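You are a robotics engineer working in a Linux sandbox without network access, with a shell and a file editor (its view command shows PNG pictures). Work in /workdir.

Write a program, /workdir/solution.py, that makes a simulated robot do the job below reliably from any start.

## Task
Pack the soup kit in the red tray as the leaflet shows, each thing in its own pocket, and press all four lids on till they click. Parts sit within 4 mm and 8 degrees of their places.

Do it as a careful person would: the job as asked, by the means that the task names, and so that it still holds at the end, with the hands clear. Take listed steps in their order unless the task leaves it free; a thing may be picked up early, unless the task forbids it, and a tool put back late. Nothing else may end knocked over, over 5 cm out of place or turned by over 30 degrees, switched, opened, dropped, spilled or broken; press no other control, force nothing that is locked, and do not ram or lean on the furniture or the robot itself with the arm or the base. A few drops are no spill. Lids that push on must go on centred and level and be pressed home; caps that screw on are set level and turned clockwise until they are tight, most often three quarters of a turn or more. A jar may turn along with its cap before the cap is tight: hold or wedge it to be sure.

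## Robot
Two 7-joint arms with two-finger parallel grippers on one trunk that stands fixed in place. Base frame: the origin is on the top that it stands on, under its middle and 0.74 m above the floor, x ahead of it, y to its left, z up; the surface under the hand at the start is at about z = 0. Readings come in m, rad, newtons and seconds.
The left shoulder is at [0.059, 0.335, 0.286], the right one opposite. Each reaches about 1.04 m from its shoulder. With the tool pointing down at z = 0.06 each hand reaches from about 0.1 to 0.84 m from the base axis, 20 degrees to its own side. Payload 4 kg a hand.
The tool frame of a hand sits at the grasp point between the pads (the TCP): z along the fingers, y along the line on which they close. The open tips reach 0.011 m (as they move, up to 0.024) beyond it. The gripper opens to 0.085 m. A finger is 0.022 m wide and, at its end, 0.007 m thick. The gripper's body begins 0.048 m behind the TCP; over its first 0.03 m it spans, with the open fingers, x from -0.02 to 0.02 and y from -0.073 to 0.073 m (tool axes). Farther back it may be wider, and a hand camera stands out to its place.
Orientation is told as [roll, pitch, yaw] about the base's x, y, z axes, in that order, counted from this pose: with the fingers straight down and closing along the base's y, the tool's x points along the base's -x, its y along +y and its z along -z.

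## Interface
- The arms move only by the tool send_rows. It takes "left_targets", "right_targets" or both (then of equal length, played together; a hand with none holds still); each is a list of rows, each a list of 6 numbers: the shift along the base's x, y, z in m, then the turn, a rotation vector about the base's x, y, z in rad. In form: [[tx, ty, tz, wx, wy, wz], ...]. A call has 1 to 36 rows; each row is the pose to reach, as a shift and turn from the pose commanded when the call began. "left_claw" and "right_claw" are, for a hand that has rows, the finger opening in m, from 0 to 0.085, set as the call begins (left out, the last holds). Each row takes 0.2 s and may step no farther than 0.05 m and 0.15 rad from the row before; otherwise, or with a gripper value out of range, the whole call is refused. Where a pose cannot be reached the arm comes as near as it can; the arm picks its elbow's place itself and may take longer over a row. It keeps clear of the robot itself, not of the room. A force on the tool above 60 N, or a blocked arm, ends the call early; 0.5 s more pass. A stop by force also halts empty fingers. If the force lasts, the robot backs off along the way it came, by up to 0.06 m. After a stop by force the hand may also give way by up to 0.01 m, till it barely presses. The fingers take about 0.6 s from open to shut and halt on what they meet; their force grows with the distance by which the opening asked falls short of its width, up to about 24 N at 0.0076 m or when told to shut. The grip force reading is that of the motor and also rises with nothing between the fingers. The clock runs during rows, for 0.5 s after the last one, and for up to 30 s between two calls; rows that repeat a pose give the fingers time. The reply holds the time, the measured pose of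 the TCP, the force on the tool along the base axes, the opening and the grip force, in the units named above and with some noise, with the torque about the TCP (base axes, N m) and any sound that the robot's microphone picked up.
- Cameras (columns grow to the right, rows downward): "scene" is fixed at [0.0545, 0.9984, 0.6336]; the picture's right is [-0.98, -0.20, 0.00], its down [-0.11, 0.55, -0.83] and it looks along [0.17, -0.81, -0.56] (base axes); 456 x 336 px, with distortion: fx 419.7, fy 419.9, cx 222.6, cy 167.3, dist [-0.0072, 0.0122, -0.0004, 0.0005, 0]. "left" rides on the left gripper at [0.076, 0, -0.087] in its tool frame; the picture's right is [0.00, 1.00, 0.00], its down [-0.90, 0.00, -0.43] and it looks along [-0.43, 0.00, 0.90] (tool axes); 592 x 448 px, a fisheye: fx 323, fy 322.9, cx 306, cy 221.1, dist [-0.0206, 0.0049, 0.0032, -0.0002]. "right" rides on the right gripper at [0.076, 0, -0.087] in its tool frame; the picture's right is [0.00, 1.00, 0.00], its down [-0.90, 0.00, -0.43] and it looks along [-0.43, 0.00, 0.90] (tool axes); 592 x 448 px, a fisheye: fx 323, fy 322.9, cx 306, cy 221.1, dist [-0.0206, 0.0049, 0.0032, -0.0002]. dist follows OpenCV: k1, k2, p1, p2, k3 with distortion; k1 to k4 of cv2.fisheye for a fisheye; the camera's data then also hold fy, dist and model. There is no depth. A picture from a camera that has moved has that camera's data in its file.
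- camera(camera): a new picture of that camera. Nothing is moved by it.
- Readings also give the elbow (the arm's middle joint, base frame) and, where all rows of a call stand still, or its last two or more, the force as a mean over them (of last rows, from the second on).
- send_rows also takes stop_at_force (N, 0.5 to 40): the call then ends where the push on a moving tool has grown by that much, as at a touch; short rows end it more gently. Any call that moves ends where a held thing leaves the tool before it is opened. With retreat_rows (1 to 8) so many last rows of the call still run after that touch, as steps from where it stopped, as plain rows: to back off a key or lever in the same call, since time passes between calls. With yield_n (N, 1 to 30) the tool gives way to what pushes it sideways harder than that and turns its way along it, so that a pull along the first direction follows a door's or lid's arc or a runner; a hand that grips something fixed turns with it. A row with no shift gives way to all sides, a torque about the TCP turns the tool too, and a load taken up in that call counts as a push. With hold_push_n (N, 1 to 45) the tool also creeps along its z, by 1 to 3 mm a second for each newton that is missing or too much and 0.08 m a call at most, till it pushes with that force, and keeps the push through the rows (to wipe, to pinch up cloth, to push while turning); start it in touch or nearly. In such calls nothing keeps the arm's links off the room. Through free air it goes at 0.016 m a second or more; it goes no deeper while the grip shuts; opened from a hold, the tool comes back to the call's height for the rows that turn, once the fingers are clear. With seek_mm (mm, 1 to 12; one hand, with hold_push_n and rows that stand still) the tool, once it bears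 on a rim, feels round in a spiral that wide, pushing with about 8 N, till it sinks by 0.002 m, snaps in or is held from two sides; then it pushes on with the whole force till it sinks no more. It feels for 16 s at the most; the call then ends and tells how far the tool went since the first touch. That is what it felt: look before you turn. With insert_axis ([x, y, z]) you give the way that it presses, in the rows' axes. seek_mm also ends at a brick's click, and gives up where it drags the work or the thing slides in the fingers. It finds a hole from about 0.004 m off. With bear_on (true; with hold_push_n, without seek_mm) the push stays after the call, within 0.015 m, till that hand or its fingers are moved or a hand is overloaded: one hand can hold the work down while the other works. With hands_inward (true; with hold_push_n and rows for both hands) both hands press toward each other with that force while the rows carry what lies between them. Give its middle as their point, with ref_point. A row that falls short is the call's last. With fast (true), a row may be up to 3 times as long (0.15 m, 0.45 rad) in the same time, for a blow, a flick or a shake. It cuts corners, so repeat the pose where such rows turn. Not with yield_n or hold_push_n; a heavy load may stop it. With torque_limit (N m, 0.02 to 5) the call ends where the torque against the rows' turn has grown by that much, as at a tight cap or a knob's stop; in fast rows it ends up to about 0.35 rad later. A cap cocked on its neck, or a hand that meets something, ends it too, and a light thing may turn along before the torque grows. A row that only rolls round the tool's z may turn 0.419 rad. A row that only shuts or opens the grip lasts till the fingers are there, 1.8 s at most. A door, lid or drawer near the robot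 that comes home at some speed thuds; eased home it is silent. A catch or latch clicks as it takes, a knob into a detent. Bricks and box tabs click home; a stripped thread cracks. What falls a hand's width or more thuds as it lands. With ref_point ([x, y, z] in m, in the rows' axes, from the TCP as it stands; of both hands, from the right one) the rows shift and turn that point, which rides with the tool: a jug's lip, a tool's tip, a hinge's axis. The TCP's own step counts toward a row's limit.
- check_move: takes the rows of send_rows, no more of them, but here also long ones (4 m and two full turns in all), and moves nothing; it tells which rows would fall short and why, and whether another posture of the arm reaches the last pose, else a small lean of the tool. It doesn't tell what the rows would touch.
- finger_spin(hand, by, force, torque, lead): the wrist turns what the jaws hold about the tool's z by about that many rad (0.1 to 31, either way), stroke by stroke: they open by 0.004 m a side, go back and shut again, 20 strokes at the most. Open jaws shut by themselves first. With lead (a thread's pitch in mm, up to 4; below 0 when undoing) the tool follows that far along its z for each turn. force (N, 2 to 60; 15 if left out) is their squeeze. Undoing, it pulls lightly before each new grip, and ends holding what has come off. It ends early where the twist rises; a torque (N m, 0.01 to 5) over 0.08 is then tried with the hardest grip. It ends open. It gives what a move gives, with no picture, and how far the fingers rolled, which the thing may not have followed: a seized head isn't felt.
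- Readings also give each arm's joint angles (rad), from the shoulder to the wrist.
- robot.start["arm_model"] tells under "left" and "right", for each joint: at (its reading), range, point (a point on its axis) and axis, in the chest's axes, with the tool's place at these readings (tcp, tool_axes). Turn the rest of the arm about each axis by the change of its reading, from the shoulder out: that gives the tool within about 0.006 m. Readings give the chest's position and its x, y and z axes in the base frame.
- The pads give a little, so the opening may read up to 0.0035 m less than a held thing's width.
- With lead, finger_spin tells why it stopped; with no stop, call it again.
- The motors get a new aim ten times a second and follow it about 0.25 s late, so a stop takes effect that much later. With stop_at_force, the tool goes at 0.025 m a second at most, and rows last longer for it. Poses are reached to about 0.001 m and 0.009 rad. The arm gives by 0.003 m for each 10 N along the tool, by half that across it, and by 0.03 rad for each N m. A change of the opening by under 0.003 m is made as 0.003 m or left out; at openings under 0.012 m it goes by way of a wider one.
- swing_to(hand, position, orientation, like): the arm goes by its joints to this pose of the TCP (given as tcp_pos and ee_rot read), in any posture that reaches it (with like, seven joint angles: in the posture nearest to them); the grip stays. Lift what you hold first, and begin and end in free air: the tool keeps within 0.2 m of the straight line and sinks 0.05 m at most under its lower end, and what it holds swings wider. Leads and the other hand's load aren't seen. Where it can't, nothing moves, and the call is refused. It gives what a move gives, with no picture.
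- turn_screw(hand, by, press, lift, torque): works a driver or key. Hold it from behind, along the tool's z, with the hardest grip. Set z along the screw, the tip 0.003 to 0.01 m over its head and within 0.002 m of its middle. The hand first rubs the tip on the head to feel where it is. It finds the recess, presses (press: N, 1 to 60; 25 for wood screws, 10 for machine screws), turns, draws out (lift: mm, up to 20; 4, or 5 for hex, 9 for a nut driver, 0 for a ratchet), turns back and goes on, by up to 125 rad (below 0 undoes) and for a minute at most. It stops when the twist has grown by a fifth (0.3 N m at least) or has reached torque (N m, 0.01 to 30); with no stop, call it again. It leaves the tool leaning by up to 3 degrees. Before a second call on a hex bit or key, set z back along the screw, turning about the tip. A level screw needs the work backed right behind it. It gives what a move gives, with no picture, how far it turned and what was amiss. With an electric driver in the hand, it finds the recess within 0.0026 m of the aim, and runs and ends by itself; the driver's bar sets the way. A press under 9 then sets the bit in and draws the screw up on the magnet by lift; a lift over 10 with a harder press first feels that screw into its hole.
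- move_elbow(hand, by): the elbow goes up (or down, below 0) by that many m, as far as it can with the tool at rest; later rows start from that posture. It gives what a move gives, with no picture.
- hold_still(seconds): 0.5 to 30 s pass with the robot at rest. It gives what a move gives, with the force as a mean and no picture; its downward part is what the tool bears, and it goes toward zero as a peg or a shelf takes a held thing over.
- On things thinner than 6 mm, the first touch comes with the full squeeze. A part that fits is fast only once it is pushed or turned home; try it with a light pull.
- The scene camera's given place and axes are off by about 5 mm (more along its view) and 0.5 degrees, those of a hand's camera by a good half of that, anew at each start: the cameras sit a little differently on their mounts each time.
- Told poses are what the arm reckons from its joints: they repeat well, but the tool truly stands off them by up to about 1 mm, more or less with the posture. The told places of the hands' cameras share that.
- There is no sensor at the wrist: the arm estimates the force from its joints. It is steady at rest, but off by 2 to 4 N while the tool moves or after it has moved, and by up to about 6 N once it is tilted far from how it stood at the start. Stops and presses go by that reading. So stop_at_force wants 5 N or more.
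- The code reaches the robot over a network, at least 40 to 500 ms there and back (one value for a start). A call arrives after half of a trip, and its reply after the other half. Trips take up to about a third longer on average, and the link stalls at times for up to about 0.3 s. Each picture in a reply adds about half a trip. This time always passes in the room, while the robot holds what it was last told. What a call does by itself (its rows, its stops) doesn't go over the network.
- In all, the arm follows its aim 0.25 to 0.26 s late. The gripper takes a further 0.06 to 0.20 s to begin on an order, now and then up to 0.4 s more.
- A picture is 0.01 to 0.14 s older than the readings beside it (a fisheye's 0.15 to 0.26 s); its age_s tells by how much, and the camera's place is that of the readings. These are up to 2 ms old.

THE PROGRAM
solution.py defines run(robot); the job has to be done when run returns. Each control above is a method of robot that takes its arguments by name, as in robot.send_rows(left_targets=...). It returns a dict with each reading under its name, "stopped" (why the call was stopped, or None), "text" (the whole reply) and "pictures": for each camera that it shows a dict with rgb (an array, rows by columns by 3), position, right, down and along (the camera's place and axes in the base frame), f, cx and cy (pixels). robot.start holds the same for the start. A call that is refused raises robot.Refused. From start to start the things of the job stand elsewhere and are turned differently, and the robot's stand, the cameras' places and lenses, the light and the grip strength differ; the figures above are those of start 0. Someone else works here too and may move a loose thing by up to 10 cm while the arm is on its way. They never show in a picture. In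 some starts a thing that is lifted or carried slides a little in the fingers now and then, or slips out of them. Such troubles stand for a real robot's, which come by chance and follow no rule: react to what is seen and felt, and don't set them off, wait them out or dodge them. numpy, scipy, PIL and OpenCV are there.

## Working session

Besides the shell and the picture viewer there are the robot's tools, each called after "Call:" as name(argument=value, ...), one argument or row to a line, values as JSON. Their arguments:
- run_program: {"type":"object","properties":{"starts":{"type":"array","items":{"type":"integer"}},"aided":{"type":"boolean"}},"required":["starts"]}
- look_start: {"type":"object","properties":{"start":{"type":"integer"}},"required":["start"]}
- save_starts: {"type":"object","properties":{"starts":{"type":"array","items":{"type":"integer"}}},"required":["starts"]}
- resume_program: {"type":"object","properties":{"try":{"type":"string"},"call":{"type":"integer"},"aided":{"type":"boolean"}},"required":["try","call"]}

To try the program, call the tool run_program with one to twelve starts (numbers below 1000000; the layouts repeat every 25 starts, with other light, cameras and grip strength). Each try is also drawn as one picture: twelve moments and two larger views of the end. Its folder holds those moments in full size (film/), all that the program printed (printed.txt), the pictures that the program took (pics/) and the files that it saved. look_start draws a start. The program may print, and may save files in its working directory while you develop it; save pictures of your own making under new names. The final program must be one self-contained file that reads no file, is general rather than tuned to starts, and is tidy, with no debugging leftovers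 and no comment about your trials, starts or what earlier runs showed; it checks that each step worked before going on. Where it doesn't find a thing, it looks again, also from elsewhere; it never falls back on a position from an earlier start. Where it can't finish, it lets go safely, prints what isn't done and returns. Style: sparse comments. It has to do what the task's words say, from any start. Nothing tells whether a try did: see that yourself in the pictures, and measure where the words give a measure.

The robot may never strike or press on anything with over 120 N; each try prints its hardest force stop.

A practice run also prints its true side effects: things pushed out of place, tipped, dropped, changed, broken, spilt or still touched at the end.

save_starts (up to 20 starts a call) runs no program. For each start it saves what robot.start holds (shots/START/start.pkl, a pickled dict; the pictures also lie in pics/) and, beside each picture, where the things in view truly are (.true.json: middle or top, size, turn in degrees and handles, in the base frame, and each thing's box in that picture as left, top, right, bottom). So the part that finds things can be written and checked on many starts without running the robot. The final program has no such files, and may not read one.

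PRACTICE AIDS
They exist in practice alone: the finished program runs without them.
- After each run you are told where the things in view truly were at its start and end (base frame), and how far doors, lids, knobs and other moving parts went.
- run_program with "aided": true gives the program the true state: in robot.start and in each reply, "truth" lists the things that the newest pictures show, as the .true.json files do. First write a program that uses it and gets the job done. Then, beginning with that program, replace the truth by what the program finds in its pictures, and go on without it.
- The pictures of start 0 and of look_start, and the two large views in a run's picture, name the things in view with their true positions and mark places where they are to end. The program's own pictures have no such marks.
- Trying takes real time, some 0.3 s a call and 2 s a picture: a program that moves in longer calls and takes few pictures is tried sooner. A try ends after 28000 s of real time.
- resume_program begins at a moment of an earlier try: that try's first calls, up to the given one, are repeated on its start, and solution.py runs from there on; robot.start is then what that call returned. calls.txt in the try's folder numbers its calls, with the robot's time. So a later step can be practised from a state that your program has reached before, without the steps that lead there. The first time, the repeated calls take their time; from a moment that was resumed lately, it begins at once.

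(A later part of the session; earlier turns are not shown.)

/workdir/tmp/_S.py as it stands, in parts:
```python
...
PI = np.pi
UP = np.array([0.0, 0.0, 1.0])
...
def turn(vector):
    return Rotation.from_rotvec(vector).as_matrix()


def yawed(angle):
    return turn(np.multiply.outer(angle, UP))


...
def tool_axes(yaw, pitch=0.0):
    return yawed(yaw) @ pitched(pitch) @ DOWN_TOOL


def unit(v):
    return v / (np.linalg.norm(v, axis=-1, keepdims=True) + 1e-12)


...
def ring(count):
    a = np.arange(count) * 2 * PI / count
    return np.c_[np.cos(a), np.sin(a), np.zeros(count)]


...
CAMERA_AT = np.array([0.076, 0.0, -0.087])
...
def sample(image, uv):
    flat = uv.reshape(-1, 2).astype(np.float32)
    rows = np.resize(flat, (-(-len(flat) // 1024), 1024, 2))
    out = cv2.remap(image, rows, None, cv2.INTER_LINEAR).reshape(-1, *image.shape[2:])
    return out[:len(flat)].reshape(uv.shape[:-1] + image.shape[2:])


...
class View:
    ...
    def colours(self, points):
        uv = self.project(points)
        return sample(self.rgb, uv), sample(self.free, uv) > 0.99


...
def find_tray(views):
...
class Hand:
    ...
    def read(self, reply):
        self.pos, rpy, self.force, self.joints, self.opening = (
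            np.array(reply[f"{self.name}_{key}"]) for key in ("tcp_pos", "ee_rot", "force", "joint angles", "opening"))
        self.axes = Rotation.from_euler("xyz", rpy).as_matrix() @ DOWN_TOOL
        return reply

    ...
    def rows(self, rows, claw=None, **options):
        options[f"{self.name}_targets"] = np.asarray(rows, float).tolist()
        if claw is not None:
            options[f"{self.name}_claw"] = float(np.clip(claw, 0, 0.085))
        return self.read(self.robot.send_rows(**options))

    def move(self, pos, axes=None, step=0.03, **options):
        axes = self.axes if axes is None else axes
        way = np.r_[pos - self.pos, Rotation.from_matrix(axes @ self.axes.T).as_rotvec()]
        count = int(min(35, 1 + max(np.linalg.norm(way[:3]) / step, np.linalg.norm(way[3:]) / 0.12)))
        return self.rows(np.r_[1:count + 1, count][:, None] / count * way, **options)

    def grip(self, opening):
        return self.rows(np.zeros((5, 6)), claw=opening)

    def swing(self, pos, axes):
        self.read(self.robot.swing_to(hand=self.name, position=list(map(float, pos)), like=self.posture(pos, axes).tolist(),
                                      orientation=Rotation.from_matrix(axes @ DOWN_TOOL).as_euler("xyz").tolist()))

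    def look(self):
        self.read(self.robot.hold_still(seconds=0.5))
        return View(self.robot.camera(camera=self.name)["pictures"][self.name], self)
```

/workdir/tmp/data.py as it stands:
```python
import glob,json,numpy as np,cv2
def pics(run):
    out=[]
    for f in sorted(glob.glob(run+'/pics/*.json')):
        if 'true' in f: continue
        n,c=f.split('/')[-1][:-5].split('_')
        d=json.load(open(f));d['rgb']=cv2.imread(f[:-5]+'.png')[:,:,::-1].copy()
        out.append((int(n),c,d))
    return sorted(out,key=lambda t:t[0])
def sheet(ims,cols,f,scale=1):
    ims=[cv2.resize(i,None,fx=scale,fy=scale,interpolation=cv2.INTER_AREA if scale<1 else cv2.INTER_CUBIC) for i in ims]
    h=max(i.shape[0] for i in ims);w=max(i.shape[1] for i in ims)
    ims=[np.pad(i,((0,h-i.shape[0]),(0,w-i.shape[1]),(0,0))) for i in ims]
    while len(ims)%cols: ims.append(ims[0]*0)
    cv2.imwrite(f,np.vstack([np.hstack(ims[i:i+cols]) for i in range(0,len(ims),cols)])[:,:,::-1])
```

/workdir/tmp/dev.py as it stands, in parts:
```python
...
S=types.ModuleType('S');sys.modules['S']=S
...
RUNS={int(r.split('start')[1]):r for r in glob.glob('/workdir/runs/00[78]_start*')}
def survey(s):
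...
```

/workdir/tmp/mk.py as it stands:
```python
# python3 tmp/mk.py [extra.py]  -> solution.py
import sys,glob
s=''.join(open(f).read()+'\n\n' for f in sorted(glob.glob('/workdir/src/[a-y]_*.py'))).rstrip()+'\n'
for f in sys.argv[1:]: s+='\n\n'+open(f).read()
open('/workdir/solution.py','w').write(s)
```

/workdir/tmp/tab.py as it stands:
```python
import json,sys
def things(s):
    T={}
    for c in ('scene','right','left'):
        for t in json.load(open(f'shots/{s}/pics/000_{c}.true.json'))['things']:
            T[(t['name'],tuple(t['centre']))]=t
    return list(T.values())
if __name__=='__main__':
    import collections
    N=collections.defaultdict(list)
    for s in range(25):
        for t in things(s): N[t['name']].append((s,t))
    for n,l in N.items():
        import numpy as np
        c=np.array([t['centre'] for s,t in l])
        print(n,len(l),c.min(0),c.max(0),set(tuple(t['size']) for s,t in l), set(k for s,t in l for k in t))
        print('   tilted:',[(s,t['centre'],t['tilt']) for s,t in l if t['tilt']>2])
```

View /workdir/tmp/m0.png

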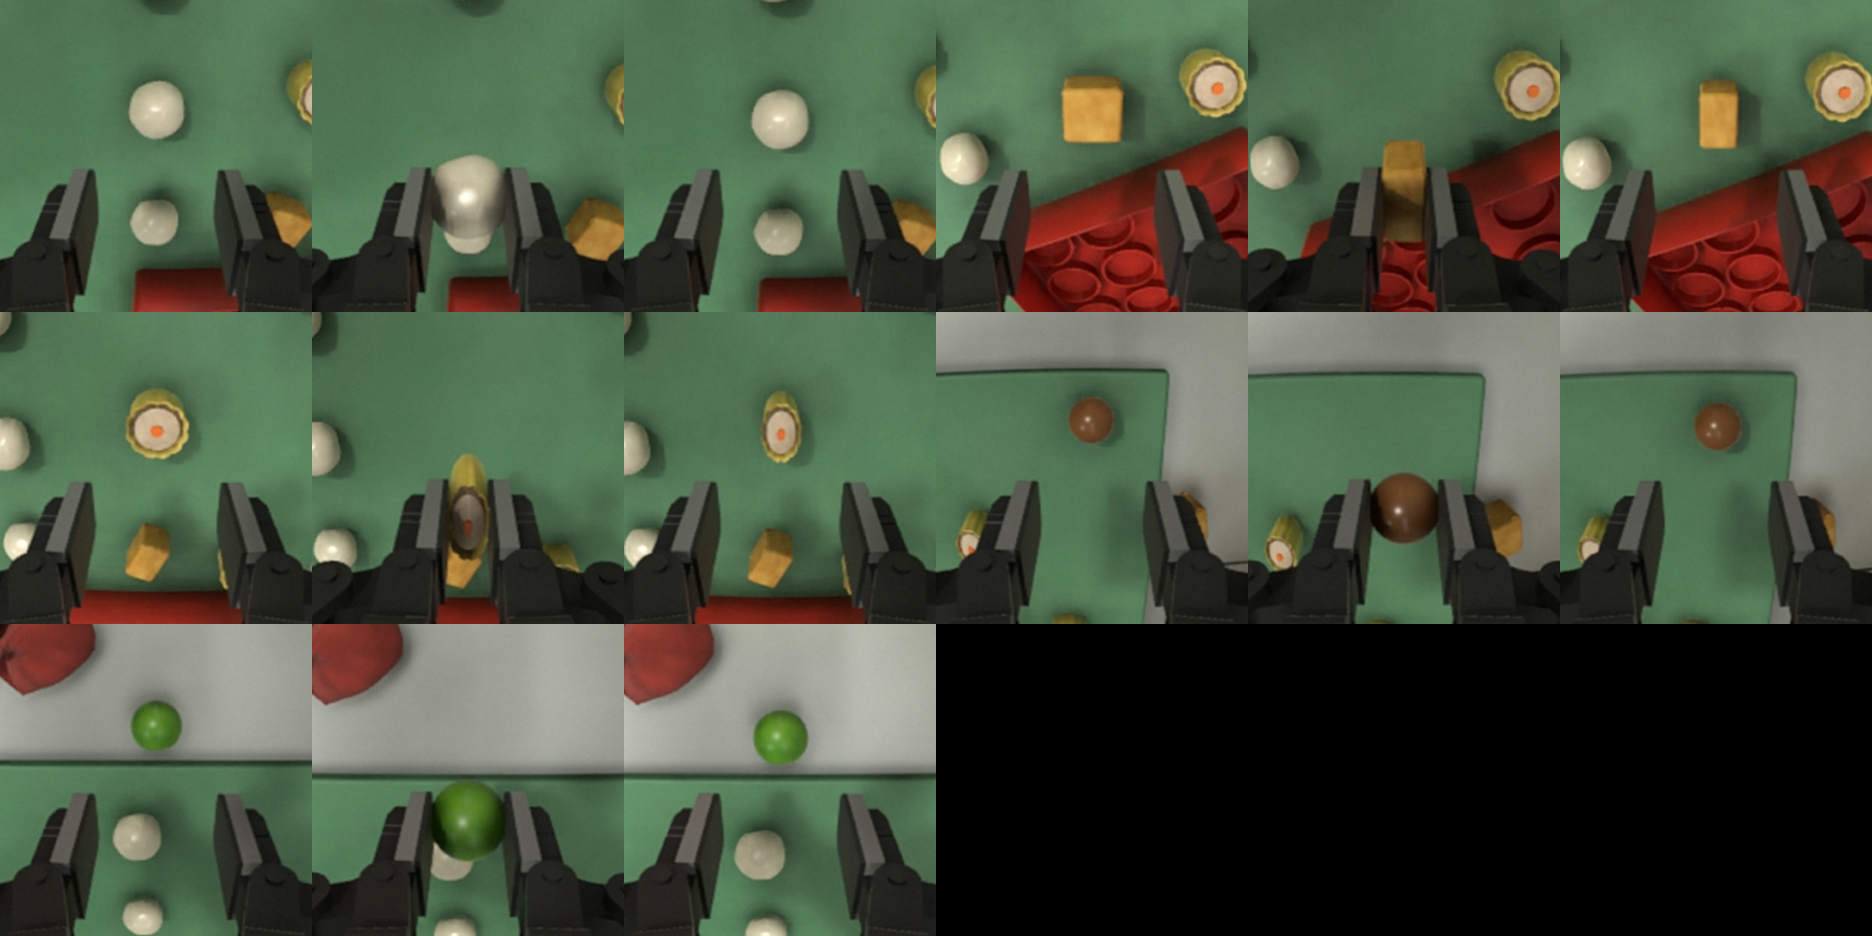

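```bash
cd /workdir && cat > tmp/e2.py <<'E'
def run(robot):
    R,L=Hand(robot,'right'),Hand(robot,'left')
    h=PI/2
    def say(A,tag,r): print(tag,A.pos.round(4),A.force.round(1),A.opening,r[A.name+'_finger_force'],(r['stopped'] or '')[:20],r.get('heard'))
    c=np.array([0.4293,0.1305,0.071])
    for d in [(4,0),(3,0),(2,0),(-4,0),(-3,0),(-2,0),(-1,0),(0,3),(0,2),(0,-3),(0,-2),(0,-1)]:
        p=c+np.r_[d,0]/1000
        R.move(R.pos*[1,1,0]+UP*0.071);R.move(p);R.move(p)
        z=[]
        r=R.move(p-UP*0.009,step=0.001);say(R,d,r)
    R.move(R.pos*[1,1,0]+UP*0.071);R.move(c);R.move(c);R.move(c-UP*0.009,step=0.002)
    for i in range(3):
        r=R.rows(np.zeros((6,6)),hold_push_n=13);say(R,'push',r)
        if r.get('heard'):break
    R.grip(0.052);R.move(c+UP*0.1)
    R.swing(np.array([0.4,-0.2,0.25]),tool_axes(-h))
    for name,c,yaw,w,zt in [('tofu',(0.391,0.331),np.radians(-115),0.03,0.029),('dump',(0.397,0.42),-h,0.03,0.030)]:
        M=tool_axes(yaw);L.swing(np.r_[c,0.12],M);L.grip(w+0.012)
        p=np.r_[c,zt+0.024]
        for o in (0.028,0.026,0.024,0.022):
            L.move(p,M);L.move(p,M)
            say(L,(name,o),L.grip(o))
            say(L,'up',L.move(p+UP*0.04));L.look();L.move(p+UP*0.0005,step=0.02);L.grip(w+0.012);L.move(p+UP*0.04);L.look()
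E
python3 tmp/mk.py tmp/e2.py
```

```text
(no output)
```

Call:
resume_program(
  try="runs/010_start0",
  call=69,
)

```text
start 0: the program ran to its end; ended at 285 s after 150 calls; force stops 0; side effects: none; picture: runs/013_start0/film.png
truly, at the start (base frame, m): black soup ball middle [0.153, 0.45, 0.013], turned -70.0 degrees; black soup ball middle [0.159, 0.373, 0.013], turned 104.0 degrees; black soup ball middle [0.143, 0.319, 0.013], turned 178.0 degrees; white fish ball middle [0.311, 0.335, 0.023], turned -89.0 degrees; white fish ball middle [0.312, 0.408, 0.023], turned -78.0 degrees; white fish ball middle [0.31, 0.479, 0.023], turned -83.0 degrees; fried tofu piece middle [0.391, 0.331, 0.022], turned -115.0 degrees; fried tofu piece middle [0.524, 0.426, 0.018], turned 16.0 degrees; dumpling middle [0.452, 0.321, 0.024], turned 116.0 degrees; dumpling middle [0.397, 0.42, 0.024], turned 89.0 degrees; small lime middle [0.322, 0.546, 0.013], turned -177.0 degrees; braised quail egg middle [0.47, 0.497, 0.022], turned 121.0 degrees; white seasoning pot middle [0.157, 0.226, 0.013], turned 31.0 degrees; yellow seasoning pot middle [0.152, -0.018, 0.013], turned -40.0 degrees; blue seasoning pot middle [0.253, 0.19, 0.023], turned -120.0 degrees; pot lid middle [0.282, -0.042, 0.015], turned -69.0 degrees
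truly, at the end (base frame, m): black soup ball middle [0.153, 0.45, 0.013], turned -70.0 degrees; black soup ball middle [0.159, 0.373, 0.013], turned 104.0 degrees; black soup ball middle [0.143, 0.319, 0.013], turned 178.0 degrees; white fish ball middle [0.311, 0.335, 0.023], turned -89.0 degrees; white fish ball middle [0.312, 0.408, 0.023], turned -78.0 degrees; white fish ball middle [0.31, 0.479, 0.023], turned -83.0 degrees; fried tofu piece middle [0.391, 0.331, 0.022], turned -115.0 degrees; fried tofu piece middle [0.524, 0.426, 0.018], turned 15.0 degrees; dumpling middle [0.452, 0.321, 0.024], turned 116.0 degrees; dumpling middle [0.397, 0.419, 0.024], turned 88.0 degrees; small lime middle [0.322, 0.546, 0.013], turned -177.0 degrees; braised quail egg middle [0.47, 0.497, 0.022], turned 121.0 degrees; white seasoning pot middle [0.157, 0.226, 0.013], turned 31.0 degrees; yellow seasoning pot middle [0.152, -0.018, 0.013], turned -40.0 degrees; blue seasoning pot middle [0.431, 0.132, 0.026], turned -123.0 degrees; pot lid middle [0.431, 0.132, 0.039], turned -64.0 degrees
(4, 0) [0.4338 0.1305 0.065 ] [-0.4  0.3  3.7] 0.0452 23.5  None
(3, 0) [0.4328 0.1306 0.0647] [-3.   0.2  6.9] 0.0452 23.0  None
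(2, 0) [0.4312 0.1303 0.0648] [1.2 0.5 6. ] 0.0452 23.8  None
(-4, 0) [0.4263 0.1307 0.0649] [-0.5  0.1  5. ] 0.0452 23.0  None
(-3, 0) [0.4274 0.1307 0.0648] [0.1 0.7 4.2] 0.0452 22.9  None
(-2, 0) [0.427  0.1309 0.0626] [0.  2.4 0.4] 0.0452 23.1  None
(-1, 0) [0.429  0.1306 0.0649] [ 0.8 -0.7  5.2] 0.0452 22.8  None
(0, 3) [0.4297 0.1337 0.065 ] [-1.2  0.4  6.5] 0.0452 23.5  None
(0, 2) [0.4299 0.1335 0.0647] [ 0.1 -0.5  6.4] 0.0452 23.5  None
(0, -3) [0.4296 0.1282 0.0648] [-2.   0.5  4.8] 0.0452 24.2  None
(0, -2) [0.4297 0.1294 0.0649] [-2.4  0.2  6. ] 0.0452 22.8  None
(0, -1) [0.4302 0.1296 0.0648] [-0.2  0.5  4. ] 0.0452 23.3  None
push [0.4301 0.1319 0.06  ] [-3.8 -2.1 13.7] 0.0452 23.9  None
push [0.4302 0.1319 0.06  ] [-3.2 -1.5 11.9] 0.0452 23.4  None
push [0.4302 0.132  0.06  ] [-3.6 -1.9 13.4] 0.0452 23.9  None
('tofu', 0.028) [0.3913 0.331  0.053 ] [-0.9  1.8 -0.5] 0.0289 0.5  None
up [0.3912 0.3311 0.093 ] [-0.5  1.3 -1.5] 0.0285 2.0  None
('tofu', 0.026) [0.3914 0.3313 0.053 ] [-0.7  0.3  0.5] 0.0274 2.7  None
up [0.3905 0.3316 0.0929] [-0.7  0.6 -1.2] 0.0274 2.0  None
('tofu', 0.024) [0.3911 0.3312 0.0526] [ 0.4 -0.1  1. ] 0.0255 3.1  None
up [0.3906 0.3305 0.0931] [-0.9  0.7  0.3] 0.0255 4.1  None
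('tofu', 0.022) [0.3911 0.3302 0.0534] [-1.6  2.  -0.5] 0.0247 6.2  None
up [0.3907 0.3315 0.0924] [ 0.   0.4 -0.3] 0.0247 5.4  None
('dump', 0.028) [0.3981 0.4199 0.0543] [ 0.2  0.5 -1.2] 0.0281 0.0 stopped in row 5 (le None
up [0.3973 0.4198 0.0938] [-0.2  0.5 -0.1] 0.0285 0.2  None
('dump', 0.026) [0.3964 0.4201 0.0544] [-0.9  1.4  0. ] 0.027 1.6  None
up [0.3969 0.4204 0.0945] [-0.1  1.7 -0.8] 0.027 1.2  None
('dump', 0.024) [0.3974 0.4205 0.0551] [-0.2  1.2  0.1] 0.0251 2.8  None
up [0.3973 0.4202 0.0935] [0.3 1.1 0.1] 0.0251 2.8  None
('dump', 0.022) [0.3975 0.4199 0.0545] [-1.  -0.3  0.7] 0.0243 5.2  None
up [0.3964 0.4199 0.0946] [-1.4  1.5 -0.6] 0.0243 4.4  None
```

```bash
cd /workdir && cat > tmp/e2.py <<'E'
def run(robot):
    R,L=Hand(robot,'right'),Hand(robot,'left')
    h=PI/2
    c=R.pos.copy();M=R.axes.copy()
    def e(): return ' '.join('%.1f'%v for v in (R.pos-c)*1000)
    def ro(): return ' '.join('%.0f'%v for v in Rotation.from_matrix(R.axes@M.T).as_rotvec()*1000)
    def rows(d,n,hold=1): R.rows(np.r_[1:n+1,[n]*hold][:,None]/n*np.r_[np.array(d)/1000,0,0,0])
    o=[]
    for i in range(5): R.read(robot.hold_still(seconds=1));o.append(e())
    print('still',o);o=[]
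    for i in range(5): rows([0,0,0],2);o.append(e())
    print('zero',o);o=[]
    for i in range(8): rows([0.3,0,0],1);o.append(e())
    print('x+.3',o);o=[]
    for i in range(8): rows([-0.3,0,0],1);o.append(e())
    print('x-.3',o);o=[]
    for i in range(6): rows([0,0.3,0],1);o.append(e())
    print('y+.3',o);o=[]
    for i in range(6): rows([0,-0.3,0],1);o.append(e())
    print('y-.3',o);o=[]
    for n,hold in ((2,1),(8,1),(8,8)):
        for i in range(4): rows([0,0,40],2);rows([0,0,-40],n,hold);o.append(e()+'|'+ro())
        print('updown',n,hold,o);o=[]
    for i in range(4): rows([0,0,5],2);o.append(e());rows([0,0,-5],5);o.append(e())
    print('5',o)
    for d in ([2,0,0],):
        p=np.array([0.4293,0.1305,0.068])+np.array(d)/1000
        R.move(p)
        r=R.rows(np.zeros((2,6)),hold_push_n=15,seek_mm=3)
        print([l for l in r['text'].split('\n') if not l.startswith(('left','chest'))])
E
python3 tmp/mk.py tmp/e2.py
```

```text
(no output)
```

Call:
resume_program(
  try="runs/010_start0",
  call=69,
)

```text
start 0: the program ran to its end; ended at 211 s after 72 calls; force stops 0; side effects: kt pot stock is still touched; kt lid0 does not stay where it was left; picture: runs/014_start0/film.png
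truly, at the start (base frame, m): black soup ball middle [0.153, 0.45, 0.013], turned -70.0 degrees; black soup ball middle [0.159, 0.373, 0.013], turned 104.0 degrees; black soup ball middle [0.143, 0.319, 0.013], turned 178.0 degrees; white fish ball middle [0.311, 0.335, 0.023], turned -89.0 degrees; white fish ball middle [0.312, 0.408, 0.023], turned -78.0 degrees; white fish ball middle [0.31, 0.479, 0.023], turned -83.0 degrees; fried tofu piece middle [0.391, 0.331, 0.022], turned -115.0 degrees; fried tofu piece middle [0.524, 0.426, 0.018], turned 16.0 degrees; dumpling middle [0.452, 0.321, 0.024], turned 116.0 degrees; dumpling middle [0.397, 0.42, 0.024], turned 89.0 degrees; small lime middle [0.322, 0.546, 0.013], turned -177.0 degrees; braised quail egg middle [0.47, 0.497, 0.022], turned 121.0 degrees; white seasoning pot middle [0.157, 0.226, 0.013], turned 31.0 degrees; yellow seasoning pot middle [0.152, -0.018, 0.013], turned -40.0 degrees; blue seasoning pot middle [0.253, 0.19, 0.023], turned -120.0 degrees; pot lid middle [0.282, -0.042, 0.015], turned -69.0 degrees
truly, at the end (base frame, m): black soup ball middle [0.153, 0.45, 0.013], turned -70.0 degrees; black soup ball middle [0.159, 0.373, 0.013], turned 104.0 degrees; black soup ball middle [0.143, 0.319, 0.013], turned 178.0 degrees; white fish ball middle [0.311, 0.335, 0.023], turned -89.0 degrees; white fish ball middle [0.312, 0.408, 0.023], turned -78.0 degrees; white fish ball middle [0.31, 0.479, 0.023], turned -83.0 degrees; fried tofu piece middle [0.391, 0.331, 0.022], turned -115.0 degrees; fried tofu piece middle [0.524, 0.426, 0.018], turned 15.0 degrees; dumpling middle [0.452, 0.321, 0.024], turned 116.0 degrees; dumpling middle [0.397, 0.42, 0.024], turned 89.0 degrees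; small lime middle [0.322, 0.546, 0.013], turned -177.0 degrees; braised quail egg middle [0.47, 0.497, 0.022], turned 121.0 degrees; white seasoning pot middle [0.157, 0.226, 0.013], turned 31.0 degrees; yellow seasoning pot middle [0.152, -0.018, 0.013], turned -40.0 degrees; blue seasoning pot middle [0.433, 0.131, 0.026], turned -118.0 degrees; pot lid middle [0.44, 0.098, 0.035], turned -47.0 degrees
still ['0.0 0.0 0.0', '0.0 0.0 0.0', '0.0 0.0 0.0', '0.0 0.0 0.0', '0.0 0.0 0.0']
zero ['0.0 0.0 0.0', '0.0 0.0 0.0', '0.0 0.0 0.0', '0.0 0.0 0.0', '0.0 0.0 0.0']
x+.3 ['0.0 0.0 0.0', '0.0 0.0 0.0', '0.0 0.0 0.0', '1.1 -0.4 -0.2', '1.0 -0.4 -0.2', '1.0 -0.4 -0.2', '1.1 -0.4 -0.2', '2.1 -0.4 -0.4']
x-.3 ['2.1 -0.3 -0.2', '1.0 -0.5 -0.3', '1.0 -0.5 -0.5', '0.9 -0.5 -0.5', '1.0 -0.5 -0.5', '0.2 -0.9 0.0', '0.2 -0.9 -0.1', '0.2 -0.9 -0.1']
y+.3 ['-0.1 0.2 -0.4', '0.0 0.2 -0.3', '0.0 0.2 -0.3', '-0.4 1.3 -0.4', '-0.3 1.3 -0.3', '-0.3 1.3 -0.3']
y-.3 ['-0.3 1.3 -0.4', '-0.3 1.3 -0.3', '-0.1 0.2 -0.5', '-0.3 0.6 -0.6', '-0.1 -0.4 -0.7', '-0.1 -0.4 -0.7']
updown 2 1 ['-0.5 -0.1 -0.7|2 0 -0', '-0.1 -0.1 -0.8|0 0 0', '-0.3 -0.6 -0.1|2 0 -0', '-0.6 -0.8 -0.5|-0 2 -0']
updown 8 1 ['-0.8 -1.1 -0.6|-0 2 -0', '-1.2 -0.8 -0.1|-0 2 -0', '-0.7 -1.0 -0.6|-0 2 -0', '-0.5 -1.0 -0.2|0 0 0']
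updown 8 8 ['-0.8 -0.9 -0.1|0 0 0', '-0.4 -0.7 -0.1|0 0 0', '-1.0 -0.8 -0.1|0 0 0', '-1.0 -0.8 -0.6|0 0 0']
5 ['-0.9 -0.8 4.4', '-0.9 -0.9 -0.5', '-0.8 -0.8 4.3', '-0.8 -0.9 -0.5', '-1.0 -1.0 5.1', '-0.7 -1.3 -0.6', '-0.6 -1.1 4.5', '-0.9 -1.5 -0.1']
['t: 210.5', 'right_tcp_pos: [0.4351, 0.1331, 0.0562]', 'right_ee_rot: [0.0, -0.004, -3.119]', 'right_force: [-3.6, 2.3, 5.1]', 'right_mean force: [-0.75, 0.86, 7.55]', 'right_torque: [-0.21, -0.27, 0.02]', 'right_opening: 0.0', 'right_finger_force: 14.3', 'right_joint angles: [0.894, 0.922, 0.014, 1.237, -0.016, 0.984, -0.853]', 'right_elbow: [0.274, -0.0719, 0.54]', "right joints allow a turn about the tool's z of: [2.793, -4.538]", 'the right tool went since the first touch: [0.0031, 0.0012, 0.0]']
```

```bash
cd /workdir
cat > src/c_things.py <<'E'
# ---------------------------------------------------------------- the things


@dataclass(eq=False)
class Kind:
    name: str
    form: str
    half: tuple
    colours: tuple = ()
    taper: float = 1.0
    soft: bool = False
    clear: bool = False
    fill: tuple = ()

    def __post_init__(self):
        self.half = np.array(self.half) / 1000
        corners = np.array([[1, 1, 0], [-1, 1, 0], [-1, -1, 0], [1, -1, 0]]) if self.form == "box" else ring(28)
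        top = (corners + UP) * self.half
        foot = top * [self.taper, self.taper, -1]
        onward = np.roll(top, -1, 0) - top
        side = unit(np.cross(onward, top - foot))
        up = np.tile(UP, (len(top), 1))
        level = 7 if self.form == "box" else 1
        lines = [(top, onward, up, side, level), (foot, onward * self.taper, -up, side, level),
                 (foot, top - foot, side, np.roll(side, 1, 0), int(self.half[2] / 0.003))]
        if self.fill:
            scale = np.array(self.fill)[[0, 0, 1]] / 1000 / self.half
            lines.append((top * scale, onward, up, up, 1))
        edges = [(start + run * (k + 0.5) / count, unit(run), a, b)
                 for start, run, a, b, count in lines for k in range(count)]
        self.points, self.tangents, self.face_a, self.face_b = map(np.vstack, zip(*edges))


BLACK_BALL = Kind("black ball", "ball", (13.3, 13.3, 13.3), ((4.5, 0.01, 0.04),))
WHITE_BALL = Kind("white ball", "ball", (13.3, 13.3, 13.3), ((5.25, 0.04, 0.09),))
LIME = Kind("lime", "ball", (13.3, 13.3, 13.3), ((4.62, -0.32, 0.52),))
EGG = Kind("egg", "ball", (12, 12, 12), ((4.59, 0.28, 0.37),))
TOFU = Kind("tofu", "box", (15, 15, 12), ((5.07, 0.26, 0.66),), soft=True)
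DUMPLING = Kind("dumpling", "round", (15, 15, 14), ((5.15, 0.12, 0.2), (5.2, 0.12, 0.56)), soft=True)
WHITE_POT = Kind("white pot", "round", (20.5, 20.5, 13), ((4.64, 0.79, 0.58),), 0.85)
YELLOW_POT = Kind("yellow pot", "round", (20.5, 20.5, 13), ((4.62, 0.34, 0.57),), 0.85)
BLUE_POT = Kind("blue pot", "round", (20.5, 20.5, 13), ((5.29, 0.04, 0.13),), 0.85)
POT_LID = Kind("pot lid", "round", (23, 23, 4.5), clear=True)
HANDLE = Kind("tray lid", "box", (10, 35, 10.3), ((5.3, 0, 0),))


@dataclass(eq=False)
class Thing:
    kind: Kind
    pos: np.ndarray
    axes: np.ndarray
    score: float = 0.0

    @property
    def tilt(self):
        return np.arccos(np.clip(self.axes[2, 2], -1, 1))


def outline(kind, pos, axes, eye):
    """Edge points, tangents and weights of a thing at many poses, as seen from the eye."""
    if kind.form == "ball":
        ray = unit(pos - eye)[:, None]
        a = unit(np.cross(ray, [0.6, 0.8, 0.0]))
        b = np.cross(ray, a)
        c, s = ring(40).T[:2, :, None]
        return pos[:, None] + 1.004 * kind.half[0] * (a * c + b * s), b * c - a * s, np.ones((len(pos), 40))
    to_eye = (eye - pos)[:, None] @ axes - kind.points
    a, b = ((to_eye * face).sum(-1) > 0 for face in (kind.face_a, kind.face_b))
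    crease = (kind.face_a * kind.face_b).sum(1) < 0.8
    weight = (a != b) + ((a & b) | kind.clear) * (a == b) * crease * 0.6
    if kind.fill:
        weight[:, -28:] = 0.6 * a[:, -28:]
    turned = axes.transpose(0, 2, 1)
    return pos[:, None] + kind.points @ turned, kind.tangents @ turned, weight


def edge_match(kind, pos, axes, views):
    """How well the pictures' edges follow the outline, from 0 to 1, for many poses."""
    total, count = 0, 1e-6
    for view in views:
        points, tangents, weight = outline(kind, pos, axes, view.pos)
        used = weight > 0
        uv, normal = view.across(points[used], tangents[used])
        du, dv = (sample(slope, uv) for slope in view.slope)
        across = np.linalg.norm(du * normal[:, :1] + dv * normal[:, 1:], axis=1)
        along = np.linalg.norm(dv * normal[:, :1] - du * normal[:, 1:], axis=1)
        strength = np.zeros(weight.shape)
        strength[used] = (across - along) / (across + (0.015 if kind.clear else 0.04))
        weight[used] *= sample(view.free, uv)
        total, count = total + (strength * weight).sum(1), count + weight.sum(1)
    return total / np.maximum(count, 15 * len(views))


def fit(thing, views, spread, frame=np.eye(3), rest=None, rounds=9):
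    """Searches round the thing's pose; spread is in mm and degrees along the frame's axes."""
    random = np.random.default_rng(0)
    sigma = np.array(spread) * np.repeat([0.001, PI / 180], 3)
    mean, cov = np.zeros(6), np.diag(sigma ** 2)

    def poses(x):
        pos, axes = thing.pos + x[:, :3] @ frame.T, turn(x[:, 3:] @ frame.T) @ thing.axes
        if rest:
            pos[:, 2] = rest(thing.kind, pos, axes) + x[:, 2]
        return pos, axes

    for _ in range(rounds):
        x = random.multivariate_normal(mean, cov, 30 * np.count_nonzero(sigma) + 20)
        x[0] = mean
        score = edge_match(thing.kind, *poses(x), views) - 0.002 * ((x / (sigma + 1e-6)) ** 2).sum(1)
        best = x[np.argsort(-score)[:len(x) // 8]]
        mean, cov = best.mean(0), 0.25 * cov + 0.9 * np.cov(best.T)
    pos, axes = poses(mean[None])
    return Thing(thing.kind, pos[0], axes[0], edge_match(thing.kind, pos, axes, views)[0])


def best_views(views, pos, count=4):
    around = pos + ring(8) * 0.024
    worth = [(view.colours(around)[1].mean() - 0.7) * unit(view.pos - pos)[2] ** 2 / np.linalg.norm(view.pos - pos)
             for view in views]
    return [views[k] for k in np.argsort(worth)[::-1][:count] if worth[k] > 0]
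E
cat > tmp/a.py <<'E'
from dev import *
import time,pickle
from scipy.spatial.transform import Rotation as Rot
KN={'black soup ball':S.BLACK_BALL,'white fish ball':S.WHITE_BALL,'small lime':S.LIME,'braised quail egg':S.EGG,'fried tofu piece':S.TOFU,'dumpling':S.DUMPLING,'white seasoning pot':S.WHITE_POT,'yellow seasoning pot':S.YELLOW_POT,'blue seasoning pot':S.BLUE_POT,'pot lid':S.POT_LID}
res={}
for s in sorted(RUNS):
    V,H,t0,T=survey(s);t1=time.time()
    for t in truth(s):
        k=KN[t['name']]
        if t['tilt']>2 and k.form!='ball': continue
        th=S.Thing(k,np.array(t['centre']),S.yawed(np.radians(t['yaw'])))
        v=S.best_views(V,th.pos)
        f=S.fit(th,v,(3,3,3,0,0,5 if k.form=='box' else 0))
        res.setdefault(k.name,[]).append(np.r_[(f.pos-th.pos)*1000,f.score,len(v)])
    print(s,time.time()-t1)
np.set_printoptions(precision=2,suppress=True)
for k,r in res.items(): r=np.array(r);print(k,len(r),r.mean(0),r.std(0),r[:,3].min())
E
python3 tmp/a.py
```

```text
0 1.2719693183898926
2 1.2843928337097168
5 1.0994737148284912
8 1.0926871299743652
9 1.2523994445800781
10 1.1219985485076904
17 1.1670217514038086
18 1.0477676391601562
21 0.876617431640625
22 1.082648754119873
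black ball 30 [-0.11 -0.36 -2.27  0.6   3.97] [1.05 0.77 1.3  0.08 0.18] 0.49182513727253957
white ball 30 [ 0.13 -0.04  0.12  0.54  3.97] [1.02 1.04 1.28 0.16 0.18] 0.2928666526370959
tofu 18 [-0.23  0.54 -2.08  0.57  3.94] [0.76 0.59 1.24 0.01 0.23] 0.5332345496612294
dumpling 15 [-0.12  0.38 -1.15  0.56  4.  ] [0.63 0.63 1.48 0.03 0.  ] 0.5287998900847002
lime 10 [-0.44  0.16 -2.06  0.75  3.8 ] [0.57 0.51 1.04 0.05 0.4 ] 0.6620098536491853
egg 10 [-0.27  0.89 -2.08  0.71  3.9 ] [0.81 0.75 1.16 0.03 0.3 ] 0.6783519254499318
white pot 10 [-1.12 -0.23 -2.53  0.54  4.  ] [1.48 0.78 2.24 0.06 0.  ] 0.46098645833550567
yellow pot 8 [-0.08 -0.09 -1.79  0.66  3.88] [0.85 1.14 1.14 0.02 0.33] 0.6234994460872441
blue pot 9 [-0.27 -0.45 -0.39  0.64  4.  ] [1.19 0.52 1.07 0.05 0.  ] 0.5252460404587834
pot lid 8 [ 0.38  0.19 -2.05  0.57  3.75] [0.89 1.02 1.46 0.07 0.43] 0.47212214581821493
```

```bash
cd /workdir && cat > tmp/e4.py <<'E'
def run(robot):
    R,L=Hand(robot,'right'),Hand(robot,'left')
    h=PI/2
    def at(A,c,yaw,pitch):
        M=tool_axes(yaw,pitch);A.swing(np.array(c)-M@CAMERA_AT,M);return A.look()
    def calib(A,t0):
        for k in range(4):
            yaw=-h*(k+(A is L));M=tool_axes(yaw)
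            for back,side,z in ((0.06,0.0,0.19),(0.12,0.08*(-1)**k,0.30)):
                at(A,np.r_[t0[:2],z]+M@[back,side,0],yaw,0)
    V=[at(L,[0.33,0.62,0.38],-h,0.1)]
    for c,k in (((.40,-.20,.32),3),((.24,-.12,.32),3),((.24,.14,.32),3),((.36,.22,.32),1),((.22,.06,.32),1),((.25,-.18,.32),1)):
        V.append(at(R,c,-k*h,0.25))
    t0=find_tray(V)
    calib(R,t0)
    R.swing(np.array([.40,-.40,.30]),tool_axes(-2*h))
    calib(L,t0)
    for c,k in (((.36,.28,.32),3),((.33,.50,.32),3),((.46,.50,.32),1),((.33,.42,.32),1)):
        V.append(at(L,c,-k*h,0.25))
E
python3 tmp/mk.py tmp/e4.py
```

```text
(no output)
```

Call:
run_program(
  starts=[27,33,38,44,47,49],
)

```text
start 27: the program ran to its end; ended at 157 s after 82 calls; force stops 0; side effects: none; picture: runs/015_start27/film.png
truly, at the start (base frame, m): black soup ball middle [0.241, 0.297, 0.023], turned -178.0 degrees; black soup ball middle [0.229, 0.407, 0.023], turned -93.0 degrees; black soup ball middle [0.229, 0.482, 0.023], turned -78.0 degrees; white fish ball middle [0.14, 0.251, 0.013], turned -62.0 degrees; white fish ball middle [0.312, 0.408, 0.023], turned -78.0 degrees; white fish ball middle [0.139, 0.367, 0.013], turned 59.0 degrees; fried tofu piece middle [0.42, 0.342, 0.022], turned -81.0 degrees; fried tofu piece middle [0.421, 0.458, 0.022], turned 1.0 degrees; dumpling middle [0.358, 0.358, 0.024], turned -28.0 degrees; dumpling middle [0.486, 0.427, 0.024], turned -129.0 degrees; small lime middle [0.368, 0.499, 0.023], turned -15.0 degrees; braised quail egg middle [0.487, 0.498, 0.022], turned -144.0 degrees; white seasoning pot middle [0.232, 0.17, 0.023], turned -90.0 degrees; yellow seasoning pot middle [0.179, 0.099, 0.018], turned 44.0 degrees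; blue seasoning pot middle [0.138, 0.451, 0.013], turned 123.0 degrees; pot lid middle [0.278, -0.056, 0.015], turned -152.0 degrees
truly, at the end (base frame, m): black soup ball middle [0.241, 0.297, 0.023], turned -178.0 degrees; black soup ball middle [0.229, 0.407, 0.023], turned -93.0 degrees; black soup ball middle [0.229, 0.482, 0.023], turned -78.0 degrees; white fish ball middle [0.14, 0.251, 0.013], turned -62.0 degrees; white fish ball middle [0.312, 0.408, 0.023], turned -78.0 degrees; white fish ball middle [0.139, 0.367, 0.013], turned 59.0 degrees; fried tofu piece middle [0.42, 0.342, 0.022], turned -81.0 degrees; fried tofu piece middle [0.421, 0.458, 0.022], turned 1.0 degrees; dumpling middle [0.358, 0.358, 0.024], turned -28.0 degrees; dumpling middle [0.486, 0.427, 0.024], turned -129.0 degrees; small lime middle [0.368, 0.499, 0.023], turned -15.0 degrees; braised quail egg middle [0.487, 0.498, 0.022], turned -144.0 degrees; white seasoning pot middle [0.232, 0.17, 0.023], turned -90.0 degrees; yellow seasoning pot middle [0.179, 0.099, 0.018], turned 44.0 degrees; blue seasoning pot middle [0.138, 0.451, 0.013], turned 123.0 degrees; pot lid middle [0.278, -0.056, 0.015], turned -152.0 degrees

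start 33: the program ran to its end; ended at 165 s after 82 calls; force stops 0; side effects: none; picture: runs/015_start33/film.png
truly, at the start (base frame, m): black soup ball middle [0.272, 0.235, 0.023], turned -153.0 degrees; black soup ball middle [0.229, 0.307, 0.023], turned -93.0 degrees; black soup ball middle [0.229, 0.382, 0.023], turned -78.0 degrees; white fish ball middle [0.138, 0.358, 0.013], turned 172.0 degrees; white fish ball middle [0.131, 0.259, 0.013], turned 133.0 degrees; white fish ball middle [0.31, 0.379, 0.023], turned -83.0 degrees; fried tofu piece middle [0.391, 0.231, 0.022], turned -115.0 degrees; fried tofu piece middle [0.412, 0.331, 0.022], turned -49.0 degrees; dumpling middle [0.472, 0.23, 0.024], turned -91.0 degrees; dumpling middle [0.537, 0.304, 0.015], turned 87.0 degrees; small lime middle [0.35, 0.299, 0.023], turned -62.0 degrees; braised quail egg middle [0.461, 0.353, 0.022], turned 76.0 degrees; white seasoning pot middle [0.221, 0.101, 0.023], turned -127.0 degrees; yellow seasoning pot middle [0.202, -0.009, 0.023], turned -33.0 degrees; blue seasoning pot middle [0.147, 0.166, 0.013], turned 68.0 degrees; pot lid middle [0.184, -0.1, 0.012], turned 139.0 degrees
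truly, at the end (base frame, m): black soup ball middle [0.272, 0.235, 0.023], turned -153.0 degrees; black soup ball middle [0.229, 0.307, 0.023], turned -93.0 degrees; black soup ball middle [0.229, 0.382, 0.023], turned -78.0 degrees; white fish ball middle [0.138, 0.358, 0.013], turned 172.0 degrees; white fish ball middle [0.131, 0.259, 0.013], turned 133.0 degrees; white fish ball middle [0.31, 0.379, 0.023], turned -83.0 degrees; fried tofu piece middle [0.391, 0.231, 0.022], turned -115.0 degrees; fried tofu piece middle [0.412, 0.331, 0.022], turned -49.0 degrees; dumpling middle [0.472, 0.23, 0.024], turned -91.0 degrees; dumpling middle [0.537, 0.304, 0.015], turned 87.0 degrees; small lime middle [0.35, 0.299, 0.023], turned -62.0 degrees; braised quail egg middle [0.461, 0.353, 0.022], turned 76.0 degrees; white seasoning pot middle [0.221, 0.101, 0.023], turned -127.0 degrees; yellow seasoning pot middle [0.202, -0.009, 0.023], turned -33.0 degrees; blue seasoning pot middle [0.147, 0.166, 0.013], turned 68.0 degrees; pot lid middle [0.184, -0.1, 0.012], turned 139.0 degrees

start 38: the program ran to its end; ended at 168 s after 82 calls; force stops 0; side effects: none; picture: runs/015_start38/film.png
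truly, at the start (base frame, m): black soup ball middle [0.245, 0.31, 0.023], turned -60.0 degrees; black soup ball middle [0.147, 0.357, 0.013], turned 117.0 degrees; black soup ball middle [0.141, 0.192, 0.013], turned 133.0 degrees; white fish ball middle [0.311, 0.235, 0.023], turned -89.0 degrees; white fish ball middle [0.312, 0.308, 0.023], turned -78.0 degrees; white fish ball middle [0.31, 0.379, 0.023], turned -83.0 degrees; fried tofu piece middle [0.417, 0.263, 0.022], turned 47.0 degrees; fried tofu piece middle [0.524, 0.415, 0.018], turned 151.0 degrees; dumpling middle [0.472, 0.23, 0.024], turned -91.0 degrees; dumpling middle [0.469, 0.306, 0.024], turned -80.0 degrees; small lime middle [0.351, 0.436, 0.013], turned -59.0 degrees; braised quail egg middle [0.415, 0.333, 0.022], turned -178.0 degrees; white seasoning pot middle [0.152, 0.259, 0.013], turned -168.0 degrees; yellow seasoning pot middle [0.148, -0.171, 0.013], turned 5.0 degrees; blue seasoning pot middle [0.243, 0.212, 0.023], turned -35.0 degrees; pot lid middle [0.213, -0.121, 0.015], turned 110.0 degrees
truly, at the end (base frame, m): black soup ball middle [0.245, 0.31, 0.023], turned -60.0 degrees; black soup ball middle [0.147, 0.357, 0.013], turned 117.0 degrees; black soup ball middle [0.141, 0.192, 0.013], turned 133.0 degrees; white fish ball middle [0.311, 0.235, 0.023], turned -89.0 degrees; white fish ball middle [0.312, 0.308, 0.023], turned -78.0 degrees; white fish ball middle [0.31, 0.379, 0.023], turned -83.0 degrees; fried tofu piece middle [0.417, 0.263, 0.022], turned 47.0 degrees; fried tofu piece middle [0.524, 0.415, 0.018], turned 151.0 degrees; dumpling middle [0.472, 0.23, 0.024], turned -91.0 degrees; dumpling middle [0.469, 0.306, 0.024], turned -80.0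 degrees; small lime middle [0.351, 0.436, 0.013], turned -59.0 degrees; braised quail egg middle [0.415, 0.333, 0.022], turned -178.0 degrees; white seasoning pot middle [0.152, 0.259, 0.013], turned -168.0 degrees; yellow seasoning pot middle [0.148, -0.171, 0.013], turned 5.0 degrees; blue seasoning pot middle [0.243, 0.212, 0.023], turned -35.0 degrees; pot lid middle [0.213, -0.121, 0.015], turned 110.0 degrees

start 44: the program ran to its end; ended at 170 s after 82 calls; force stops 0; side effects: none; picture: runs/015_start44/film.png
truly, at the start (base frame, m): black soup ball middle [0.134, 0.27, 0.013], turned 131.0 degrees; black soup ball middle [0.229, 0.307, 0.023], turned -93.0 degrees; black soup ball middle [0.23, 0.382, 0.023], turned -78.0 degrees; white fish ball middle [0.311, 0.234, 0.023], turned -89.0 degrees; white fish ball middle [0.148, 0.086, 0.013], turned -60.0 degrees; white fish ball middle [0.158, 0.363, 0.013], turned 118.0 degrees; fried tofu piece middle [0.405, 0.223, 0.022], turned -105.0 degrees; fried tofu piece middle [0.444, 0.308, 0.022], turned 64.0 degrees; dumpling middle [0.473, 0.23, 0.024], turned -91.0 degrees; dumpling middle [0.462, 0.455, 0.014], turned 13.0 degrees; small lime middle [0.362, 0.393, 0.023], turned -93.0 degrees; braised quail egg middle [0.495, 0.291, 0.022], turned 139.0 degrees; white seasoning pot middle [0.255, 0.081, 0.023], turned 7.0 degrees; yellow seasoning pot middle [0.149, -0.064, 0.013], turned -18.0 degrees; blue seasoning pot middle [0.164, 0.174, 0.013], turned 92.0 degrees; pot lid middle [0.178, 0.023, 0.011], turned 0.0 degrees
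truly, at the end (base frame, m): black soup ball middle [0.134, 0.27, 0.013], turned 131.0 degrees; black soup ball middle [0.229, 0.307, 0.023], turned -93.0 degrees; black soup ball middle [0.23, 0.382, 0.023], turned -78.0 degrees; white fish ball middle [0.311, 0.234, 0.023], turned -89.0 degrees; white fish ball middle [0.148, 0.086, 0.013], turned -60.0 degrees; white fish ball middle [0.158, 0.363, 0.013], turned 118.0 degrees; fried tofu piece middle [0.405, 0.223, 0.022], turned -105.0 degrees; fried tofu piece middle [0.444, 0.308, 0.022], turned 64.0 degrees; dumpling middle [0.473, 0.23, 0.024], turned -91.0 degrees; dumpling middle [0.462, 0.455, 0.014], turned 13.0 degrees; small lime middle [0.362, 0.393, 0.023], turned -93.0 degrees; braised quail egg middle [0.495, 0.291, 0.022], turned 139.0 degrees; white seasoning pot middle [0.255, 0.081, 0.023], turned 7.0 degrees; yellow seasoning pot middle [0.149, -0.064, 0.013], turned -18.0 degrees; blue seasoning pot middle [0.164, 0.174, 0.013], turned 92.0 degrees; pot lid middle [0.178, 0.023, 0.011], turned 0.0 degrees

start 47: the program ran to its end; ended at 164 s after 82 calls; force stops 0; side effects: none; picture: runs/015_start47/film.png
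truly, at the start (base frame, m): black soup ball middle [0.296, 0.247, 0.023], turned 165.0 degrees; black soup ball middle [0.229, 0.307, 0.023], turned -93.0 degrees; black soup ball middle [0.229, 0.382, 0.023], turned -78.0 degrees; white fish ball middle [0.136, 0.1, 0.013], turned 92.0 degrees; white fish ball middle [0.312, 0.308, 0.023], turned -78.0 degrees; white fish ball middle [0.31, 0.379, 0.023], turned -83.0 degrees; fried tofu piece middle [0.38, 0.25, 0.022], turned -115.0 degrees; fried tofu piece middle [0.474, 0.357, 0.022], turned 175.0 degrees; dumpling middle [0.454, 0.27, 0.024], turned -116.0 degrees; dumpling middle [0.479, 0.455, 0.014], turned 171.0 degrees; small lime middle [0.178, 0.429, 0.013], turned 71.0 degrees; braised quail egg middle [0.529, 0.313, 0.011], turned -131.0 degrees; white seasoning pot middle [0.165, 0.262, 0.013], turned -133.0 degrees; yellow seasoning pot middle [0.198, 0.053, 0.023], turned -15.0 degrees; blue seasoning pot middle [0.173, 0.172, 0.013], turned 99.0 degrees; pot lid middle [0.145, -0.054, 0.005], turned -149.0 degrees
truly, at the end (base frame, m): black soup ball middle [0.296, 0.247, 0.023], turned 165.0 degrees; black soup ball middle [0.229, 0.307, 0.023], turned -93.0 degrees; black soup ball middle [0.229, 0.382, 0.023], turned -78.0 degrees; white fish ball middle [0.136, 0.1, 0.013], turned 92.0 degrees; white fish ball middle [0.312, 0.308, 0.023], turned -78.0 degrees; white fish ball middle [0.31, 0.379, 0.023], turned -83.0 degrees; fried tofu piece middle [0.38, 0.25, 0.022], turned -115.0 degrees; fried tofu piece middle [0.474, 0.357, 0.022], turned 175.0 degrees; dumpling middle [0.454, 0.27, 0.024], turned -116.0 degrees; dumpling middle [0.479, 0.455, 0.014], turned 171.0 degrees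; small lime middle [0.178, 0.429, 0.013], turned 71.0 degrees; braised quail egg middle [0.529, 0.313, 0.011], turned -131.0 degrees; white seasoning pot middle [0.165, 0.262, 0.013], turned -133.0 degrees; yellow seasoning pot middle [0.198, 0.053, 0.023], turned -15.0 degrees; blue seasoning pot middle [0.173, 0.172, 0.013], turned 99.0 degrees; pot lid middle [0.145, -0.054, 0.005], turned -149.0 degrees

start 49: the program ran to its end; ended at 152 s after 82 calls; force stops 0; side effects: none; picture: runs/015_start49/film.png
truly, at the start (base frame, m): black soup ball middle [0.164, 0.45, 0.013], turned 1.0 degrees; black soup ball middle [0.147, 0.243, 0.013], turned -1.0 degrees; black soup ball middle [0.229, 0.482, 0.023], turned -78.0 degrees; white fish ball middle [0.311, 0.335, 0.023], turned -89.0 degrees; white fish ball middle [0.312, 0.408, 0.023], turned -78.0 degrees; white fish ball middle [0.148, 0.358, 0.013], turned -159.0 degrees; fried tofu piece middle [0.391, 0.321, 0.022], turned 109.0 degrees; fried tofu piece middle [0.406, 0.453, 0.022], turned -72.0 degrees; dumpling middle [0.457, 0.356, 0.024], turned 107.0 degrees; dumpling middle [0.501, 0.413, 0.024], turned 61.0 degrees; small lime middle [0.387, 0.533, 0.013], turned -39.0 degrees; braised quail egg middle [0.507, 0.512, 0.022], turned -95.0 degrees; white seasoning pot middle [0.232, 0.17, 0.023], turned -90.0 degrees; yellow seasoning pot middle [0.179, -0.036, 0.018], turned -150.0 degrees; blue seasoning pot middle [0.22, 0.419, 0.023], turned 137.0 degrees; pot lid middle [0.26, -0.082, 0.015], turned 43.0 degrees
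truly, at the end (base frame, m): black soup ball middle [0.164, 0.45, 0.013], turned 1.0 degrees; black soup ball middle [0.147, 0.243, 0.013], turned -1.0 degrees; black soup ball middle [0.229, 0.482, 0.023], turned -78.0 degrees; white fish ball middle [0.311, 0.335, 0.023], turned -89.0 degrees; white fish ball middle [0.312, 0.408, 0.023], turned -78.0 degrees; white fish ball middle [0.148, 0.358, 0.013], turned -159.0 degrees; fried tofu piece middle [0.391, 0.321, 0.022], turned 109.0 degrees; fried tofu piece middle [0.406, 0.453, 0.022], turned -72.0 degrees; dumpling middle [0.457, 0.356, 0.024], turned 107.0 degrees; dumpling middle [0.501, 0.413, 0.024], turned 61.0 degrees; small lime middle [0.387, 0.533, 0.013], turned -39.0 degrees; braised quail egg middle [0.507, 0.512, 0.022], turned -95.0 degrees; white seasoning pot middle [0.232, 0.17, 0.023], turned -90.0 degrees; yellow seasoning pot middle [0.179, -0.036, 0.018], turned -150.0 degrees; blue seasoning pot middle [0.22, 0.419, 0.023], turned 137.0 degrees; pot lid middle [0.26, -0.082, 0.015], turned 43.0 degrees
```

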